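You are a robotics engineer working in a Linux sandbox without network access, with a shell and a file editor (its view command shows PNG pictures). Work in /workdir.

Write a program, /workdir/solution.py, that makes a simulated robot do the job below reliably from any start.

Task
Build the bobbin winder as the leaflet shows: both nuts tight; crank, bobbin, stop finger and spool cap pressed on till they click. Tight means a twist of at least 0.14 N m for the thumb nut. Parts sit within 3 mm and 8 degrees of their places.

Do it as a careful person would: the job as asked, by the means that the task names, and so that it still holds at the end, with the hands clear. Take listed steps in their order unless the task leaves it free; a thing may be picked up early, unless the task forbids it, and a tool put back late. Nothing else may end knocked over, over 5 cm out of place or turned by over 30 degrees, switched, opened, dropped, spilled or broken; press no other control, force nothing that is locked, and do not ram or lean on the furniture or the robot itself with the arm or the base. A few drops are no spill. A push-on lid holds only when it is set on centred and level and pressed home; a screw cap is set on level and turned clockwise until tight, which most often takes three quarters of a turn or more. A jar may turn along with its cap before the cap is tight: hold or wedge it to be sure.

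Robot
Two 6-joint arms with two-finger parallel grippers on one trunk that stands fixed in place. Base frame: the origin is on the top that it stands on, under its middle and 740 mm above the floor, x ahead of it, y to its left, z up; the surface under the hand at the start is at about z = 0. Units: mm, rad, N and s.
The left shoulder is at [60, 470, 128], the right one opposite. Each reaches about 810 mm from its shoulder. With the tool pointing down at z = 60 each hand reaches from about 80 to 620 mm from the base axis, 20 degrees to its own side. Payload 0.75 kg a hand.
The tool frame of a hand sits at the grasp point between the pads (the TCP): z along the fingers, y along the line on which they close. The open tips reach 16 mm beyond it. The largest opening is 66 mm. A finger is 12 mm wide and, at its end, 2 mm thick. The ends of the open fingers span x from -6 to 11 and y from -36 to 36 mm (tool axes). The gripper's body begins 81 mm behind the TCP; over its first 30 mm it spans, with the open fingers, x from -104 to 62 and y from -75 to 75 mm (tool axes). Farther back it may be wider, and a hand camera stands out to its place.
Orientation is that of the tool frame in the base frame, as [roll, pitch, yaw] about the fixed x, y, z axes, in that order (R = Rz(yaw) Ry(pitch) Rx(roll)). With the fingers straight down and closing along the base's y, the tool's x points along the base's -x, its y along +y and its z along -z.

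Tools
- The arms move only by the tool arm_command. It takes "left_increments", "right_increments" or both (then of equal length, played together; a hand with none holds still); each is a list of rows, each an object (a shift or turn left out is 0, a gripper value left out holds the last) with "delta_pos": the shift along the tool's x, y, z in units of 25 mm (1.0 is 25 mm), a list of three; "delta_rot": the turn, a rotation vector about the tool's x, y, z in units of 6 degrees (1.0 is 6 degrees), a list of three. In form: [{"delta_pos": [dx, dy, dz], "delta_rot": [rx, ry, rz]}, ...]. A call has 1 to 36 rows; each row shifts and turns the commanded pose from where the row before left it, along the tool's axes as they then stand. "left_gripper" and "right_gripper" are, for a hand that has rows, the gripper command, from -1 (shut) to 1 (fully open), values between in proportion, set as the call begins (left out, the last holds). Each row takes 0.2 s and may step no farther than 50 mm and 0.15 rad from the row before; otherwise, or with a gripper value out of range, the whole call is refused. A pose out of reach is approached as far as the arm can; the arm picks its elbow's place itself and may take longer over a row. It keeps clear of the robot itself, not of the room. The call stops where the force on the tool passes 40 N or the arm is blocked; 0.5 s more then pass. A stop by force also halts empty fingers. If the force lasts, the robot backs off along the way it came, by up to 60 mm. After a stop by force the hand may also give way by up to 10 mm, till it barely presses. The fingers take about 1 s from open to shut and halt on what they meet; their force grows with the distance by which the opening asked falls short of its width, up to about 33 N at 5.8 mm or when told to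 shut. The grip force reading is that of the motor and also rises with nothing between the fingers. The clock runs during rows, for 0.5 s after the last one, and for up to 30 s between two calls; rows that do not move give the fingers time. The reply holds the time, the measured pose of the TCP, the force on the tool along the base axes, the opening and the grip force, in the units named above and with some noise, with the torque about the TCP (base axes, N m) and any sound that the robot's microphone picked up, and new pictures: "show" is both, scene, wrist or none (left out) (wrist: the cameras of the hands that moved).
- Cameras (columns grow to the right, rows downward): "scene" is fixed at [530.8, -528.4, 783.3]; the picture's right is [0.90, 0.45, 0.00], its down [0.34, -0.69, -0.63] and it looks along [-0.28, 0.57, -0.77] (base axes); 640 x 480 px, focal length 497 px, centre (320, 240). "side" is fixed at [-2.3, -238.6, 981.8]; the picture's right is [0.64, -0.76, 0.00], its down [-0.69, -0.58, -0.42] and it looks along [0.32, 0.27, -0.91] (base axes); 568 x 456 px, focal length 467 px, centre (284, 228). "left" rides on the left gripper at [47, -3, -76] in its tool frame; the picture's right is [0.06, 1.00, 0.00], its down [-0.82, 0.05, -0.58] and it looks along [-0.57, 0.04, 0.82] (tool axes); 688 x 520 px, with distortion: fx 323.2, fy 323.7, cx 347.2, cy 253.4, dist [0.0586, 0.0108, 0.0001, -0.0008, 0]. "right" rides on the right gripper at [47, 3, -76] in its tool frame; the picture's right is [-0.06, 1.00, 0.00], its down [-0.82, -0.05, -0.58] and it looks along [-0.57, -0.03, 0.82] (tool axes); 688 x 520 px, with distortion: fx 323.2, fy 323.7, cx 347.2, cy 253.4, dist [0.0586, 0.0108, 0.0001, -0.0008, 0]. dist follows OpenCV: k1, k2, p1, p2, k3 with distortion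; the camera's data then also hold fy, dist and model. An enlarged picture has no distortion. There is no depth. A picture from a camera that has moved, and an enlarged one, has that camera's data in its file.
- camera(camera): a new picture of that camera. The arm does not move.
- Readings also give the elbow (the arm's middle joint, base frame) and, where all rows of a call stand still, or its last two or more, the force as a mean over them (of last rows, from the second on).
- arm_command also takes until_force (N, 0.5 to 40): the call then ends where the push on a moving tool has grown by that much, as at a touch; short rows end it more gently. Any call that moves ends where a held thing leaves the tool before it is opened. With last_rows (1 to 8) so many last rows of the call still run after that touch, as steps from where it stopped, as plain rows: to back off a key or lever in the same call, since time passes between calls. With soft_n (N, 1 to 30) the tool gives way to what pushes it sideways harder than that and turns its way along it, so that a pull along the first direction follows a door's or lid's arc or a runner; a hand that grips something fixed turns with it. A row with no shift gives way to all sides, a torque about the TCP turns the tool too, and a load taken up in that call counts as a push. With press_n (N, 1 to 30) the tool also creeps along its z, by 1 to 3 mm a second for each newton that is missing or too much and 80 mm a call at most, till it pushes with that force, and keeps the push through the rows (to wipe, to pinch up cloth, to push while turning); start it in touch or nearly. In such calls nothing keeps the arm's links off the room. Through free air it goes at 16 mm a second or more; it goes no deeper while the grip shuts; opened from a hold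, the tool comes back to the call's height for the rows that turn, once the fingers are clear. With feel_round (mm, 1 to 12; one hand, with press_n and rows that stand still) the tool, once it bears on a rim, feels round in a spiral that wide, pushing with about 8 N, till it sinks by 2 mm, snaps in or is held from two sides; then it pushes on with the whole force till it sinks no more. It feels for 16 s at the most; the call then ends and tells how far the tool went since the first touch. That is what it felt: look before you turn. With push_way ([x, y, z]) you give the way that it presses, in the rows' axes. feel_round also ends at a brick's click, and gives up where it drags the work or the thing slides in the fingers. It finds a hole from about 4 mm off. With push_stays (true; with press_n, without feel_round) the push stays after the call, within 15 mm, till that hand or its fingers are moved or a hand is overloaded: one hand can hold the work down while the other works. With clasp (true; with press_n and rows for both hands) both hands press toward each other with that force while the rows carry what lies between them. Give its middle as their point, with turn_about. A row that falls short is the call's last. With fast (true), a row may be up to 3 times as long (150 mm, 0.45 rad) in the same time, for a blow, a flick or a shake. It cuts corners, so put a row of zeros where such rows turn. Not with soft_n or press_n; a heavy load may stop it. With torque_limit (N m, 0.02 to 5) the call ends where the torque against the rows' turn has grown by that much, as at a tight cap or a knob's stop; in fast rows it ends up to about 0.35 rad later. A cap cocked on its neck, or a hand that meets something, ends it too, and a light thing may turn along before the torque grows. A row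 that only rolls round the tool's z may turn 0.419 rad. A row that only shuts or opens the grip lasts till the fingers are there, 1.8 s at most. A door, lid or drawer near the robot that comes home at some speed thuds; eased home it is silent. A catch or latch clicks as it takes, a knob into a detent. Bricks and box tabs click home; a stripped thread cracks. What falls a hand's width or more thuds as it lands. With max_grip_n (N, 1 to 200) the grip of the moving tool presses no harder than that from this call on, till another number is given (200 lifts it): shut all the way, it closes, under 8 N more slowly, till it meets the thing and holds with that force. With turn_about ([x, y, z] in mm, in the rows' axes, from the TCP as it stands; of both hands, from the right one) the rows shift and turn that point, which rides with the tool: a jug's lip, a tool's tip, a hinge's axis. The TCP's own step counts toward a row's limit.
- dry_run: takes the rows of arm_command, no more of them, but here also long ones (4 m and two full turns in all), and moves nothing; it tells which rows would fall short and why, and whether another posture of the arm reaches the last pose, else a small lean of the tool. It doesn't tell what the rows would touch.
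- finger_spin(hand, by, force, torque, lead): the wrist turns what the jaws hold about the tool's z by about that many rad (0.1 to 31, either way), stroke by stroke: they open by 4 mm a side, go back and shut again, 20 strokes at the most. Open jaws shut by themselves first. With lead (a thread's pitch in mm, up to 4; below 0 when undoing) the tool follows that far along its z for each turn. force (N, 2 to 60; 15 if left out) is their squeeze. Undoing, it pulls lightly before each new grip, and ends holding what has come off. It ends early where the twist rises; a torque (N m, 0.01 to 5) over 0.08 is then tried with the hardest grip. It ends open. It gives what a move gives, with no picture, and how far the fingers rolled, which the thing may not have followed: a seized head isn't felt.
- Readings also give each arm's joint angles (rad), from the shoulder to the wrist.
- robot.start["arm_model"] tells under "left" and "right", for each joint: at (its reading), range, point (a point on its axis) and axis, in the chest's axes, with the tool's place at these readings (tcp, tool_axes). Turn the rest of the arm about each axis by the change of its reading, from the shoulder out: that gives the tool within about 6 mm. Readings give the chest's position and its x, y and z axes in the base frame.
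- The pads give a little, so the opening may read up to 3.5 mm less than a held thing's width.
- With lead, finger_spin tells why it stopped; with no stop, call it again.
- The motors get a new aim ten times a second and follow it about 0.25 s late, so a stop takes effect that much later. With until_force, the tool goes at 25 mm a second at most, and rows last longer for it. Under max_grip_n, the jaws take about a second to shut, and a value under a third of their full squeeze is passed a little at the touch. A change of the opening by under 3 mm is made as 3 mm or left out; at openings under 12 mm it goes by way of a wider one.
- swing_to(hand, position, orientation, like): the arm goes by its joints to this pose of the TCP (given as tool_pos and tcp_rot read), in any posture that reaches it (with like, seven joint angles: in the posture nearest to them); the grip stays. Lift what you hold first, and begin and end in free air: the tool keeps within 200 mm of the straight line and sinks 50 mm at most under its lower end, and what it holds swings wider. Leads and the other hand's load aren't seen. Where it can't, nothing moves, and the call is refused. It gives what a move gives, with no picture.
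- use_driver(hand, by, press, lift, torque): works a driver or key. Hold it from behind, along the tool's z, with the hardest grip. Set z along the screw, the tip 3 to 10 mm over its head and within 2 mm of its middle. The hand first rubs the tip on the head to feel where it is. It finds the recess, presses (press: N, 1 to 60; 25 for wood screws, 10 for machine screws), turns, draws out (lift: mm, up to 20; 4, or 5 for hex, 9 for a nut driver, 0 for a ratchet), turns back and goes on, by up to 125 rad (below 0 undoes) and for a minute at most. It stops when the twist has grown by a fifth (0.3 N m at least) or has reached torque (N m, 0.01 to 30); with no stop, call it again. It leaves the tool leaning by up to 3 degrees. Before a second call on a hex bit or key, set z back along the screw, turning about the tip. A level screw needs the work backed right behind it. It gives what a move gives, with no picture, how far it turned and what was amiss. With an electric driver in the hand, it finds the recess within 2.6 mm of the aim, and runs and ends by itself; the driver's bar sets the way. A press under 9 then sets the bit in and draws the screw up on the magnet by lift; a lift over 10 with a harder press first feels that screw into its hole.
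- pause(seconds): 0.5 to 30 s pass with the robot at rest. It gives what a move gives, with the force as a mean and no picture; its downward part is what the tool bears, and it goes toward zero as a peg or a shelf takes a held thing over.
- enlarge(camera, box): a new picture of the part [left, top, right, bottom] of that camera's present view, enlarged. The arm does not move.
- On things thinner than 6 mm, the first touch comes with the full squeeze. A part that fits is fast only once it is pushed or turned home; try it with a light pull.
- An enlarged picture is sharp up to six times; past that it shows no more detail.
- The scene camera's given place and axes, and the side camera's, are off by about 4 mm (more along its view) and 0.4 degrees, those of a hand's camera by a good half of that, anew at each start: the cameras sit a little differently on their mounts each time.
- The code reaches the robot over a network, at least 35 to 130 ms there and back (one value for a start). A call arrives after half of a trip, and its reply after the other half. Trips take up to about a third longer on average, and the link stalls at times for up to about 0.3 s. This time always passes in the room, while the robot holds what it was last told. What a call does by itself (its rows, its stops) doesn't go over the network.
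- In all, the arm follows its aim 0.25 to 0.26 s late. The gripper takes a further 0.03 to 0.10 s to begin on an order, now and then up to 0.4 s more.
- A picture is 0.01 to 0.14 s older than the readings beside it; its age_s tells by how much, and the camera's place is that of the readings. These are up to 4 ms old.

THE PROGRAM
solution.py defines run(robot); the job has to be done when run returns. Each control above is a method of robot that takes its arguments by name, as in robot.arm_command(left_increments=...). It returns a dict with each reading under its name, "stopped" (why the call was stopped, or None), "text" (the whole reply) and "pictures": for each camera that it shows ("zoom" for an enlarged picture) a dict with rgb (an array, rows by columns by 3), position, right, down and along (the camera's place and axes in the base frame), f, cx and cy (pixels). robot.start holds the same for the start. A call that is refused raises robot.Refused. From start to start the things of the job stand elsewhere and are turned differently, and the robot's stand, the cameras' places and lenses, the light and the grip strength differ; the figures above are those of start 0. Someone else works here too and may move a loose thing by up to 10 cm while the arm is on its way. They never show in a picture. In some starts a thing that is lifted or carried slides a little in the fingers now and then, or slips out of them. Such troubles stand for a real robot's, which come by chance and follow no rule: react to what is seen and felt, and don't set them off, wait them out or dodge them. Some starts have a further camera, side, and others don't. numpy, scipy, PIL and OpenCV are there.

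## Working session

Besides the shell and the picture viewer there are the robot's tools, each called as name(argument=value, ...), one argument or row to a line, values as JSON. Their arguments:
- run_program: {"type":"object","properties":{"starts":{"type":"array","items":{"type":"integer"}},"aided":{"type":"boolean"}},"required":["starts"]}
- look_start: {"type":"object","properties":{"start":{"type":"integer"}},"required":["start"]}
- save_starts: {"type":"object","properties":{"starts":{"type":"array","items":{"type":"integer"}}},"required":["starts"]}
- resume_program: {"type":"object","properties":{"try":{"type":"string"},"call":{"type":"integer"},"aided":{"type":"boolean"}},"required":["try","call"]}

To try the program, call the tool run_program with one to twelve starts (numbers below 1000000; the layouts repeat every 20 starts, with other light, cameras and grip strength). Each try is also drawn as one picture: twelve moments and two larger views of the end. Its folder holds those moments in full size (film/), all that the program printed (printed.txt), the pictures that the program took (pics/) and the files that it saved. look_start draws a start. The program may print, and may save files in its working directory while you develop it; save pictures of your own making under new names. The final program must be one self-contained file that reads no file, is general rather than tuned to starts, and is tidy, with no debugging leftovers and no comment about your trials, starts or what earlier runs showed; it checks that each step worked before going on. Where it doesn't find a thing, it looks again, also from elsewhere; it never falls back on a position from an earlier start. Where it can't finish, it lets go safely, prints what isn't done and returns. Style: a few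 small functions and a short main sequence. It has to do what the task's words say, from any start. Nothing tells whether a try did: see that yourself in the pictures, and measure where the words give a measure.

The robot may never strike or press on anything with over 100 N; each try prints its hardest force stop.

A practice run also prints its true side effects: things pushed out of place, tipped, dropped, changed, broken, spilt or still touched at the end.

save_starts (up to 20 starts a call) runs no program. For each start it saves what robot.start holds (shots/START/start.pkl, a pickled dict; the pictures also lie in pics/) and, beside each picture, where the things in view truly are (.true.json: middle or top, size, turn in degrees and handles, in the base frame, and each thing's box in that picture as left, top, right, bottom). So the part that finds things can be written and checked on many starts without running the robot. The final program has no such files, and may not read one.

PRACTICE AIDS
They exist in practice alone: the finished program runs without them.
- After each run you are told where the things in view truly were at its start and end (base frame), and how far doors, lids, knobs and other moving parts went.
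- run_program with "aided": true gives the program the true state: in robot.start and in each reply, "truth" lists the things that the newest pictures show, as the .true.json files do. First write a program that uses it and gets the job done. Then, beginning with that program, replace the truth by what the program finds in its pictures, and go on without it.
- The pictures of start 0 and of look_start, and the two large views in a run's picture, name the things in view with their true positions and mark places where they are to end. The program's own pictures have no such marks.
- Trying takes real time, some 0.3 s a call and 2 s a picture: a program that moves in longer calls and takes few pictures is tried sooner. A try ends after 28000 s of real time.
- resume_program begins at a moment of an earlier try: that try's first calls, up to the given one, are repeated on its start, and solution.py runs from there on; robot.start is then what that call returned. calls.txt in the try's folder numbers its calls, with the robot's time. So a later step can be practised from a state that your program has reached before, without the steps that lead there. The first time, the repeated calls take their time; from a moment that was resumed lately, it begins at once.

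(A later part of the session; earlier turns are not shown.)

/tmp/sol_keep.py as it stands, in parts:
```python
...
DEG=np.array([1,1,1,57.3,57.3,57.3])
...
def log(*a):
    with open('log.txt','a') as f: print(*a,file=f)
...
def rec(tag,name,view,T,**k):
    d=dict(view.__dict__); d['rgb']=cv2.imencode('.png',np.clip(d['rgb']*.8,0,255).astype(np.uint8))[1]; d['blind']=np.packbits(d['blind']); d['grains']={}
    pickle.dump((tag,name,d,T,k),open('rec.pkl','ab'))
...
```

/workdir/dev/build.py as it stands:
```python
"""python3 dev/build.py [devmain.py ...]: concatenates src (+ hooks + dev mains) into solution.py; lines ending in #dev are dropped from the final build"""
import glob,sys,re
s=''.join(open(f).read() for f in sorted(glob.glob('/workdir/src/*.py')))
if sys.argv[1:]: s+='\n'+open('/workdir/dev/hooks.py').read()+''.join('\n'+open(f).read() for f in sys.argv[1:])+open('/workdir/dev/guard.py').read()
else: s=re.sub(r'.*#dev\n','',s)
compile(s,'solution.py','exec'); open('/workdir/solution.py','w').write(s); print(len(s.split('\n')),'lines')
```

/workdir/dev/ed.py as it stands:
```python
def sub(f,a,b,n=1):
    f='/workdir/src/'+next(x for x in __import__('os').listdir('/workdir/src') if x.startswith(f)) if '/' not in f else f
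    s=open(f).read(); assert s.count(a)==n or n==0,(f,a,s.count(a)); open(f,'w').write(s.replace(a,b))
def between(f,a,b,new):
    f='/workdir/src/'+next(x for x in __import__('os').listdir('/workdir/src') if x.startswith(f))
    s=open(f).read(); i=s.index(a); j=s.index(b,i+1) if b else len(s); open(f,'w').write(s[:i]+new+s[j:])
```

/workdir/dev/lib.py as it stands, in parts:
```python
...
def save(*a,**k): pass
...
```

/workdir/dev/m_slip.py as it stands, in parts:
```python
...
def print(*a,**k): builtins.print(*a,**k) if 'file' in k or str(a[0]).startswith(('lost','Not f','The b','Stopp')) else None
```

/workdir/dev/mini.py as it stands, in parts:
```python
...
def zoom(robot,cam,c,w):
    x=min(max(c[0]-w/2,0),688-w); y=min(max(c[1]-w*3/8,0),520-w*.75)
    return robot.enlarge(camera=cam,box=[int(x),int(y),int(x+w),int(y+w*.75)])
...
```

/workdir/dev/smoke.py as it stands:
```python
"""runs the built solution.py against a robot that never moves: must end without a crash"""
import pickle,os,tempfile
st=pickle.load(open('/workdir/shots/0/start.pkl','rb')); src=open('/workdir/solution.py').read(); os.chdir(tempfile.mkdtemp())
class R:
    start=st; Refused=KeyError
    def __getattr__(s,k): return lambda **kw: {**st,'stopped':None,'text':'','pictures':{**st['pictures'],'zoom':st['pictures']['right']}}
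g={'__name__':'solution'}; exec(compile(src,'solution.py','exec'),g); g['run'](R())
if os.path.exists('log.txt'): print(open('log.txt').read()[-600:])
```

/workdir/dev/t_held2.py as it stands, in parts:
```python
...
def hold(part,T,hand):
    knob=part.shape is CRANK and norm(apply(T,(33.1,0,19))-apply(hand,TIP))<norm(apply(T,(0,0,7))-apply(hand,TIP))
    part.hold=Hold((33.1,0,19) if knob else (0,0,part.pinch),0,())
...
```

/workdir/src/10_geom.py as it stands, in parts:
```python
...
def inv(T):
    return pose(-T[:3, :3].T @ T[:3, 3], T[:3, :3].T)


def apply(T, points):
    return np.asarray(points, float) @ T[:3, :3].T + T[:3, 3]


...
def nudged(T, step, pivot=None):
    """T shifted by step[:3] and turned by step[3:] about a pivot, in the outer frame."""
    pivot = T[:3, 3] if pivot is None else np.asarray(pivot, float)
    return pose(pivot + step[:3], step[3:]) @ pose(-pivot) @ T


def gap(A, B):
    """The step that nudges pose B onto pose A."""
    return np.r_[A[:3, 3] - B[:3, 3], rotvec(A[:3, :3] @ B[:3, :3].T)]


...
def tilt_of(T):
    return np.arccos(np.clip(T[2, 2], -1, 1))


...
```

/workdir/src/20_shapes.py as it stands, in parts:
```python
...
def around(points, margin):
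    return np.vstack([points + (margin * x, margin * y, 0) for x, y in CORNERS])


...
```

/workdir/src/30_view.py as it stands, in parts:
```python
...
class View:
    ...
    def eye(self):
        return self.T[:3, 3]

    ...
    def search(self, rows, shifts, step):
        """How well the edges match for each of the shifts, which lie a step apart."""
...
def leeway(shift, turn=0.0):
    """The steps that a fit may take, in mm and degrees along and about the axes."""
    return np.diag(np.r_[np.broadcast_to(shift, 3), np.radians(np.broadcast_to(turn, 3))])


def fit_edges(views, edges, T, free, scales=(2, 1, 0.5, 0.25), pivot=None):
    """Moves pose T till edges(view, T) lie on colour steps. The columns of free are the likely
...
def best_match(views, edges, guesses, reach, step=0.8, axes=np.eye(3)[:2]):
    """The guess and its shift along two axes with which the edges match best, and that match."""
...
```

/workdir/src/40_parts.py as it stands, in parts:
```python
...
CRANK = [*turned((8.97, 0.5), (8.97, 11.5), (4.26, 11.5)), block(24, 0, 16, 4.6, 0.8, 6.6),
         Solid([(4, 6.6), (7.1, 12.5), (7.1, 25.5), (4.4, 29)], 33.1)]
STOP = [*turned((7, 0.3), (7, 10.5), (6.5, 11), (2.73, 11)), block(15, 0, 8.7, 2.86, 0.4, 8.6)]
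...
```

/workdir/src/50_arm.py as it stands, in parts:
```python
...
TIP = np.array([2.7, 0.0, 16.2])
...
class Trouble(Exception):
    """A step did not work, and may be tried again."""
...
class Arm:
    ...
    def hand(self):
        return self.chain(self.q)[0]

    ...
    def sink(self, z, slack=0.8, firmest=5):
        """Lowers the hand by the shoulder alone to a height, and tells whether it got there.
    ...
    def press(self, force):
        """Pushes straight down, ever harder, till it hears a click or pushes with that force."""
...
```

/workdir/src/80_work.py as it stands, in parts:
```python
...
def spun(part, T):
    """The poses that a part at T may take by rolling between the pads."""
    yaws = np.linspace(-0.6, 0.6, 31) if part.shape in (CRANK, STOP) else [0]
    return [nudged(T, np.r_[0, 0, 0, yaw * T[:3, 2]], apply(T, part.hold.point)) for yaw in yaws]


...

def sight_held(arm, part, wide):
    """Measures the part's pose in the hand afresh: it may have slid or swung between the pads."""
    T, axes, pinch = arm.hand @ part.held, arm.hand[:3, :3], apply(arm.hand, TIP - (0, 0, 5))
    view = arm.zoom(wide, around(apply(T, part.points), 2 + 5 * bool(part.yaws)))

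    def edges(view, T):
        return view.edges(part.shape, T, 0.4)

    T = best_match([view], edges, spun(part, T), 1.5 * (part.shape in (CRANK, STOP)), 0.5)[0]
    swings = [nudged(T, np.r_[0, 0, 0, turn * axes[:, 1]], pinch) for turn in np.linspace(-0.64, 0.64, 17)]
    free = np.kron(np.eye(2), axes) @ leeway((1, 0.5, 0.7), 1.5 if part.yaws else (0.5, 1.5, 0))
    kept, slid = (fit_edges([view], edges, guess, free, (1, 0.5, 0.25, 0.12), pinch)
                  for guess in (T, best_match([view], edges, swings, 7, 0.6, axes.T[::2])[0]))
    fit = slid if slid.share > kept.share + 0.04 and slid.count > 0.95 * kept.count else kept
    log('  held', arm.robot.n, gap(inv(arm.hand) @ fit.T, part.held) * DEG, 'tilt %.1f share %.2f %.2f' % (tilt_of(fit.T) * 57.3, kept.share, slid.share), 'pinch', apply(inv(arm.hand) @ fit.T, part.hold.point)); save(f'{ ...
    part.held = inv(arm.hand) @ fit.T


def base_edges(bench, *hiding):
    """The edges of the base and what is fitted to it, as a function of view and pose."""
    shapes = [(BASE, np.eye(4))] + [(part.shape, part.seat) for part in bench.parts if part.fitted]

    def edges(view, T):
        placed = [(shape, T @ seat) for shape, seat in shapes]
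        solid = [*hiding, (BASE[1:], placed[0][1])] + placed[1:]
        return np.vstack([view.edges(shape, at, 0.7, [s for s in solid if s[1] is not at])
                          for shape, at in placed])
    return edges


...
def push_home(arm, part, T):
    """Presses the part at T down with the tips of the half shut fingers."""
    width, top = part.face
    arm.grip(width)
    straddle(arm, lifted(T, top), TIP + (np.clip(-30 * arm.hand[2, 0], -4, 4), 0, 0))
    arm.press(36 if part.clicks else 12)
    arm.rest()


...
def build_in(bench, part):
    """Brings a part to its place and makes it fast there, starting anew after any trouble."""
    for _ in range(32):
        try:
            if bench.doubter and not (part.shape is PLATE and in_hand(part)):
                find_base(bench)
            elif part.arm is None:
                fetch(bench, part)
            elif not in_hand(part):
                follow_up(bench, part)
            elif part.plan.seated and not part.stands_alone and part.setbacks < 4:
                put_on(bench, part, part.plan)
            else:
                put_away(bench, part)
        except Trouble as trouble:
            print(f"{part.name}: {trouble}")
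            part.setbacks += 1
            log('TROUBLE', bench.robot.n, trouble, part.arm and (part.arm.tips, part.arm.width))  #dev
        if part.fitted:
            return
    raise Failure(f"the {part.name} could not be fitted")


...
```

```bash
cd /workdir; python3 - <<'E'
import glob,re,numpy as np
np.set_printoptions(precision=1,suppress=True,linewidth=200)
R=[]
for f in sorted(glob.glob('runs/0[4-6]*/log.txt')):
    if int(f[5:8])<47 or f[5:8] in('059','064'): continue
    name='?'; seq=[]
    for l in open(f):
        m=re.search(r'PLAN (\w+( \w+)?) (left|right)',l)
        if m: name=m.group(1)
        if name!='stop finger': continue
        m=re.search(r'inspect (\d+) \[(.*)\] score',l)
        if m: seq.append(round(float(m.group(2).split()[5]),1))
        if 'turned back' in l: seq.append('T')
        if 'press z' in l and seq and seq[-1]!='P': seq.append('P')
        if 'snap' in l: seq.append('snap')
    if seq: R.append((abs([s for s in seq if not isinstance(s,str)][-1]),f[5:-8],seq))
R.sort(reverse=True)
for r in R[:25]: print(r)
print(len(R),np.percentile([r[0] for r in R],[50,90,95]))
E
```

```text
(6.4, '057_start120', [-0.5, 'P', 'snap', 'P', -6.4])
(4.0, '063_start161', [3.0, 3.2, 'P', 'snap', 'P', 4.0])
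(4.0, '061_start152', [6.8, 'T', 8.2, 'T', -5.0, 'T', 4.6, 'T', -5.8, 'T', 2.9, 'P', 'snap', 'P', 4.0])
(3.7, '058_start128', [-8.9, 'T', 12.3, 'T', 6.5, 'T', 7.5, 'T', -2.3, 'P', 'snap', 'P', -3.7])
(3.5, '065_start175', [-3.8, 'P', 'snap', 'P', -3.5])
(3.3, '065_start171', [3.4, 'P', 'snap', 'P', 3.3])
(3.3, '051_start107', [3.6, -4.4, -3.5, -3.5, -3.5, -3.5, -3.5, -3.5, -3.5, -3.5, -3.5, -3.5, -3.4, -3.4, -3.4, -3.4, -3.4, -3.4, -3.4, -3.4, -3.4, -3.3])
(3.2, '052_start107', [3.1, 3.3, 'P', 'snap', 'P', 3.2])
(3.1, '047_start94', [0.3, 'P', -5.4, 'T', 0.5, 'P', -3.0, 'P', 4.5, 'T', 1.1, 'P', 'snap', 'P', 3.1])
(3.0, '047_start90', [-3.2, 'P', 'snap', 'P', -3.0])
(2.9, '058_start125', [3.2, 'P', 'snap', 'P', 2.9])
(2.7, '057_start113', [-0.4, 'P', 'snap', 'P', -2.7])
(2.6, '057_start119', [0.9, 'P', 'snap', 'P', -2.6])
(2.5, '051_start106', [3.2, 'P', 'snap', 'P', 2.5])
(2.4, '061_start144', [2.9, 'P', 'snap', 'P', 2.4])
(2.4, '057_start115', [-5.0, 'T', 7.2, 'T', 5.5, 'T', 5.5, 'T', 2.0, 'P', 'snap', 'P', 2.4])
(2.2, '058_start126', [0.8, 'P', 'snap', 'P', -2.2])
(2.2, '058_start114', [-3.1, -3.1, 'P', 'snap', 'P', -2.2])
(2.2, '047_start92', [5.3, 'T', 9.7, 'T', -1.2, 'P', 'snap', 'P', -2.2])
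(2.1, '065_start174', [-1.5, -2.3, 'P', 'snap', 'P', -2.1])
(1.9, '063_start164', [3.2, 'P', 'snap', 'P', 1.9])
(1.9, '057_start118', [2.6, 'P', 'snap', 'P', 1.9])
(1.8, '047_start97', [0.1, 'P', -35.6, 'T', -33.0, 'T', -35.5, 'T', 2.9, 'P', -6.0, 'T', -1.8, 'P'])
(1.7, '065_start179', [-16.8, 'T', 2.7, 'P', 'snap', 'P', 1.7])
(1.7, '063_start166', [-1.9, 'P', 'snap', 'P', -1.7])
86 [1.3 3.  3.5]
```

```bash
cd /workdir; export OMP_NUM_THREADS=1; python3 - <<'E'
exec(open('dev/ed.py').read())
between('80','def sight_held(','def base_edges(','''def sight_held(arm, part, wide):
    """Measures the part's pose in the hand afresh: it may have slid or swung between the pads.
    Gives the share of its edges that were seen."""
    T, axes, pinch = arm.hand @ part.held, arm.hand[:3, :3], apply(arm.hand, TIP - (0, 0, 5))
    view = arm.zoom(wide, around(apply(T, part.points), 2 + 5 * bool(part.yaws)))
    free = np.kron(np.eye(2), axes) @ leeway((1, 0.5, 0.7), 1.5 if part.yaws else (0.5, 1.5, 0))

    def edges(view, T):
        return view.edges(part.shape, T, 0.4)

    def refined(T):
        T = best_match([view], edges, spun(part, T), 1.5 * (part.shape in (CRANK, STOP)), 0.5)[0]
        return fit_edges([view], edges, T, free, (1, 0.5, 0.25, 0.12), pinch)

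    kept = refined(T)
    swings = [nudged(at, np.r_[0, 0, 0, turn * axes[:, 1]], pinch)
              for at in (T, kept.T) for turn in np.linspace(-0.64, 0.64, 17)]
    slid = refined(best_match([view], edges, swings, 7, 0.6, axes.T[::2])[0])
    fit = slid if slid.share > kept.share + 0.04 and slid.count > 0.95 * kept.count else kept
    log('  held', arm.robot.n, gap(inv(arm.hand) @ fit.T, part.held) * DEG, 'tilt %.1f share %.2f %.2f' % (tilt_of(fit.T) * 57.3, kept.share, slid.share), 'pinch', apply(inv(arm.hand) @ fit.T, part.hold.point)); save(f'{arm.robot.n:04d}_held', view, [edges(view, fit.T)[::2]]); rec('held', part.name, view, fit.T, hand=arm.hand, guess=T)  #dev
    part.held = inv(arm.hand) @ fit.T
    return fit.share


''')
sub('80','''    sight_held(arm, part, wide)
    hiding =''','''    if sight_held(arm, part, wide) < 0.44 or part.stands_alone and tilt_of(part.held @ plan.grasp) > 0.3:
        raise Trouble(f"the {part.name} has slid in the fingers")
    hiding =''')
sub('80','''        except Trouble as trouble:
            print(f"{part.name}: {trouble}")''','''        except (Trouble, bench.robot.Refused) as trouble:
            print(f"{part.name}: {trouble}")''')
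sub('80','''    arm.press(36 if part.clicks else 12)
''','''    arm.sink(arm.hand[2, 3] - 3, firmest=2)
    arm.press(36 if part.clicks else 12)
''')
E
cat src/70_plan.py
```

```text
# ------------------------------------------------------------------ choosing arm, grasp and goal

# The grasp is the hand's pose in the part's frame. The goal is the part's pose: in the base's
# frame if it is the seat, else at a free place on the table.
Plan = namedtuple("Plan", "arm grasp goal seated")
# A hold pinches the part at a point where it is that wide. A cramped one opens the fingers less,
# goes less deep and may brush the neighbours.
Hold = namedtuple("Hold", "point width yaws cramped", defaults=[False])
SHIFTS = [(PLATE, [(x, 0, 0) for x in (-35, 35, -65, 65)]), (PIN, [(0, 0, z) for z in (-22, 18, -44)]),
          (GUIDE, [(0, 0, -18)])]
ALL_WAYS = np.arange(24) * np.pi / 12
RAISING = -0.75, 0.75  # the leans with which a part can be both taken lying and put upright


def opening(width, cramped=False):
    return width + (6 if cramped else 11)


def holds(part):
    """The ways in which the fingers can pinch a part as it now lies, the best first."""
    yaws = part.yaws or ALL_WAYS
    if askew(part.T) and (part.lying or not part.yaws):
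        yaws = np.add(ALONG, np.arctan2(part.T[2, 1], part.T[2, 0]))
    usual = [Hold((0, 0, part.pinch), part.width, yaws)]
    if part.lying and not askew(part.T) and not part.yaws:
        radius, z = max(part.shape[0].profile, key=lambda point: point[0])
        usual = [Hold((0, 0, z + 1.5), 2 * radius, yaws)]
    if part.shape is STOP:
        usual = [*usual, Hold((8.35, 0, part.pinch), 30.7, ACROSS)][part.lying:]
    if part.shape is CRANK and part.lying:
        usual = [Hold((33.1, 0, 19), 14.2, ACROSS)]
    shifts = [(0, 0, 0), *next((shifts for shape, shifts in SHIFTS if shape is part.shape), [])]
    return usual + [hold._replace(point=np.add(hold.point, shift), cramped=True) for hold in usual for shift in shifts]


def grasps(part, leans):
    """Grasps that lean so far from the part's axis, none deeper than what it lies on allows."""
    found, floor = [], 0 if part.rest else part.lowest(part.T)
    depth = 1.5 if part.hold.cramped else 3 if part.lying else 5
    for grasp in (hand_at(part.hold.point, yaw, lean) for lean in leans for yaw in part.hold.yaws):
        hand = part.T @ grasp
        space = (apply(hand, FINGER[:2])[:, 2].min() - floor - 0.3) / max(-hand[2, 2], 0.3)
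        found.append(grasp @ pose((1.0 * (part.shape is NUT), 0, min(depth, space))))
    return found


def cheapest(options):
    """The pair of cost and option with the least cost; the option is None if none is possible."""
    cost, option = min(options, key=lambda pair: pair[0], default=(np.inf, None))
    return cost, option if cost < np.inf else None


class Room:
    """Tells how easily an arm can have its hand at a pose on a part. After setbacks it judges
    with some caprice, so that other ways get their turn."""

    def __init__(self, bench, part):
        self.reliefs = [Relief(bench.things(part), margin) for margin in (0, 4, 10)]
        self.points = hand_cloud(opening(part.hold.width, part.hold.cramped))
        self.overlap = 8 if part.hold.cramped else 2
        self.caprice, self.dice = min(0.6 * part.setbacks, 2.4), np.random.default_rng(part.setbacks)

    def cost(self, arm, T, rise=45, bend=0.5):
        """The hand has to rise from T, and the elbow should then still be bent so far."""
        depths = [relief.depth(apply(T, self.points)) - self.overlap for relief in self.reliefs]
        q = arm.posture(T) if depths[0] < 0 else None
        above = None if q is None else arm.posture(lifted(T, rise))
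        if above is None:
            return np.inf
        strain = np.maximum([0.8 - q[2], bend - above[2], -0.4 - q[1]], 0) @ (3, 15, 3)
        crowding = 3 * (depths[1] > 0) + 0.7 * (depths[2] > 0)
        return 0.1 * abs(q[5]) + abs(q[3]) + strain + crowding + self.caprice * self.dice.random()

    def takes(self, arm, T, grasps):
        """The costs and grasps with which the arm can take a part at T, the easiest first."""
        options = sorted(((self.cost(arm, T @ grasp), grasp) for grasp in grasps), key=lambda pair: pair[0])
        return ((cost, grasp) for cost, grasp in options if cost < np.inf and arm.admits(T @ grasp))

    def take(self, arm, T, grasps):
        return next(self.takes(arm, T, grasps), (np.inf, None))

    def put(self, arm, grasp, goals, *needs):
        return cheapest((self.cost(arm, goal @ grasp, *needs), goal) for goal in goals)


def direct_plan(bench, part, room):
    """The best way to take a part straight to its seat, and its cost."""
    best = np.inf, None
    yaws = ALONG if part.shape is GUIDE and part.setbacks else [0] if part.yaws else ALL_WAYS
    seats = [bench.base @ part.seat @ upright(0, 0, 0, yaw) for yaw in yaws]
    for lean in RAISING if part.lying else [0] if part.shape is NUT else [0, -0.15, 0.15, -0.3, 0.3]:
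        for arm in bench.arms if best[0] > 8 * abs(lean) + 0.5 else []:
            for cost, grasp in islice(room.takes(arm, part.T, grasps(part, [lean])), 2 if part.yaws else 1):
                more, goal = room.put(arm, grasp, seats, part.lead + 30, 0.95 if part.shape is NUT else 0.68)
                if goal is not None:
                    plan = Plan(arm, grasp, inv(bench.base) @ goal, True)
                    best = cheapest([best, (cost + more + 8 * abs(lean), plan)])
    return best


def free_places(bench, part, arm):
    """Clear places on the table in easy reach of an arm; first those that suit the arm nearest
    to the part's seat as well."""
    seat = (bench.base @ part.seat)[:3, 3]
    nearest = min((other.shoulder for other in bench.arms), key=lambda point: norm(point - seat))
    relief = Relief(bench.things(part), min(norm(part.points[:, :2], axis=1).max(), 45) + 20)

    def handy(place, shoulder):
        return 260 < norm((place - shoulder)[:2]) < 550

    def detour(place):
        return norm(place - part.T[:3, 3]) + norm(place - seat) + 0.7 * norm(place - nearest)

    places = [np.array([x, y, 0.0]) for x in range(60, 440, 20) for y in range(-400, 401, 20)]
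    places = [place for place in places if relief.depth(place[None]) <= 0 and handy(place, arm.shoulder)]
    return sorted(places, key=lambda place: (not handy(place, nearest), detour(place)))


def standing_plan(bench, part, arm, grasp, room, limit, attitude=np.eye(4), then=None):
    """A way, cheaper than the limit, to put the part on a free place in this attitude, and if
    asked so that one of these grasps can take it then."""
    stand = part.grounded(attitude)
    stand = lifted(stand, max(-apply(stand @ grasp, FINGER[:2])[:, 2].min(), 0))
    for place in free_places(bench, part, arm)[:180:3]:
        goals = [pose(place, yaw * UP) @ stand for yaw in ALL_WAYS[::2]]
        goals = [goal for goal in goals if room.reliefs[2].depth(apply(goal, part.points)) < 1]
        if then:
            goals = [goal for goal in goals if room.take(arm, goal, then)[0] < 0.4 * limit]
        cost, goal = room.put(arm, grasp, goals)
        if cost < limit:
            return Plan(arm, grasp, goal, False)
    return None


def raising(part):
    """The leans with which a part that lies on its side can be taken for standing it up."""
    return np.multiply(RAISING, max((tilt_of(part.T) - 0.82) / RAISING[1], 1))


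def next_stage(part, grasp):
    """The attitude in which a grasp leaves the part, and the grasps that it is then ready for.
    A part that cannot be brought quite upright is let go tilted, and rights itself."""
    lean = np.pi - tilt_of(grasp)
    if not part.lying or askew(part.T) and lean < raising(part)[1] + 0.01:
        start, turn = np.eye(4), max(lean - RAISING[1], 0)
    elif askew(part.T):
        return part.T, grasps(part, raising(part))
    else:
        start, turn = part.T, np.pi - tilt_of(list(attitudes(part))[1].attitude)
    ways = [start @ pose(turn=side * turn * grasp[:3, 1]) for side in (1, -1)]
    return min(ways, key=lambda T: (T @ grasp)[2, 2]), None


def staged_plan(bench, part, room):
    """A way to stand the part on a better place, to lay it down ready for raising, or to turn it
    from its head onto its side."""
    if not part.lying:
        groups = [{-lean, lean} for lean in (0, 0.08, 0.15, 0.3, 0.45, 0.6, 0.75)]
    elif askew(part.T):
        groups = [raising(part)] * part.stands_alone + [(-1.57, 1.57), (-1.25, 1.25, -1.9, 1.9)]
    else:
        groups = [np.add(RAISING, np.pi)]
    for limit, leans, arm in product((2.5, 6), groups, bench.arms):
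        cost, grasp = room.take(arm, part.T, grasps(part, leans))
        plan = cost < limit and standing_plan(bench, part, arm, grasp, room, limit, *next_stage(part, grasp))
        if plan:
            return plan
    return None


def choose_plan(bench, part):
    """Straight to the seat where that is easy, else by way of a free place."""
    depth = bench.ground(part).depth(apply(part.T, part.points))
    if not part.rest and abs(depth) < 6:
        part.T = lifted(part.T, depth)
    for rank, hold in enumerate(holds(part)):
        part.hold = hold
        room = Room(bench, part)
        indirect = rank or part.lying and part.stands_alone
        cost, plan = (np.inf, None) if indirect else direct_plan(bench, part, room)
        if plan is None or cost > 4 and not (part.rest or part.lying or part.moves):
            plan = staged_plan(bench, part, room) or plan
        if plan:
            return plan
    raise Trouble(f"the {part.name} is out of reach")
```

```bash
cd /workdir; export OMP_NUM_THREADS=1; python3 dev/build.py dev/m_none.py && python3 -W ignore dev/smoke.py 2>&1 | tail -5; cat dev/guard.py; cat dev/stats.py | head -60; df -h /workdir | tail -1
```

```text
2126 lines
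Not fitted: drive wheel, idler hub, rubber tyre, spindle, bridge plate, thumb nut, thumb nut, bobbin, crank, stop finger, thread guide, spool pin, felt pad, thread spool, spool cap
START 09:25:32
FAILED 24 the base was not found
END 0.0


_run=run
def run(robot):
    try: _run(robot)
    except Exception:
        import traceback; log('CRASH',traceback.format_exc())
import sys,re,glob,numpy as np,collections
np.set_printoptions(precision=2,suppress=True,linewidth=200)
S=collections.defaultdict(lambda:collections.defaultdict(list))
for pat in sys.argv[1:]:
  for f in glob.glob(f'/workdir/runs/{pat}_*/log.txt'):
    name=None
    for l in open(f):
        w=l.split()
        if not w: continue
        if w[0]=='PLAN': name=re.match(r'PLAN (.*?) (left|right)',l)[1]
        m=re.search(r'\[([^\]]*)\]',l)
        if w[0] in('seen','grasp','inspect','held','base') and name:
            v=np.array(m[1].split(),float); rest=[float(x) for x in re.findall(r'-?\d+\.\d+',l[m.end():].split('pinch')[0])]
            S[w[0]][name].append(np.r_[v,rest])
q=lambda a:np.percentile(a,[0,10,50,90,100])
for n in S['seen']:
    a,g,i,h=(np.array(S[k][n]) for k in('seen','grasp','inspect','held'))
    print('%-13s'%n,len(a),'seen',q(a[:,6])[:3],q(a[:,7])[:3],'gz',q(g[:,2]).round(1),'gxy %.1f'%np.hypot(*g[:,:2].T).max(),'w',q(g[:,6])[::2].round(1),'insp',q(i[:,6])[:3],q(i[:,7])[:3])
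/dev/vda        252G  8.4G   73G  11% /
```

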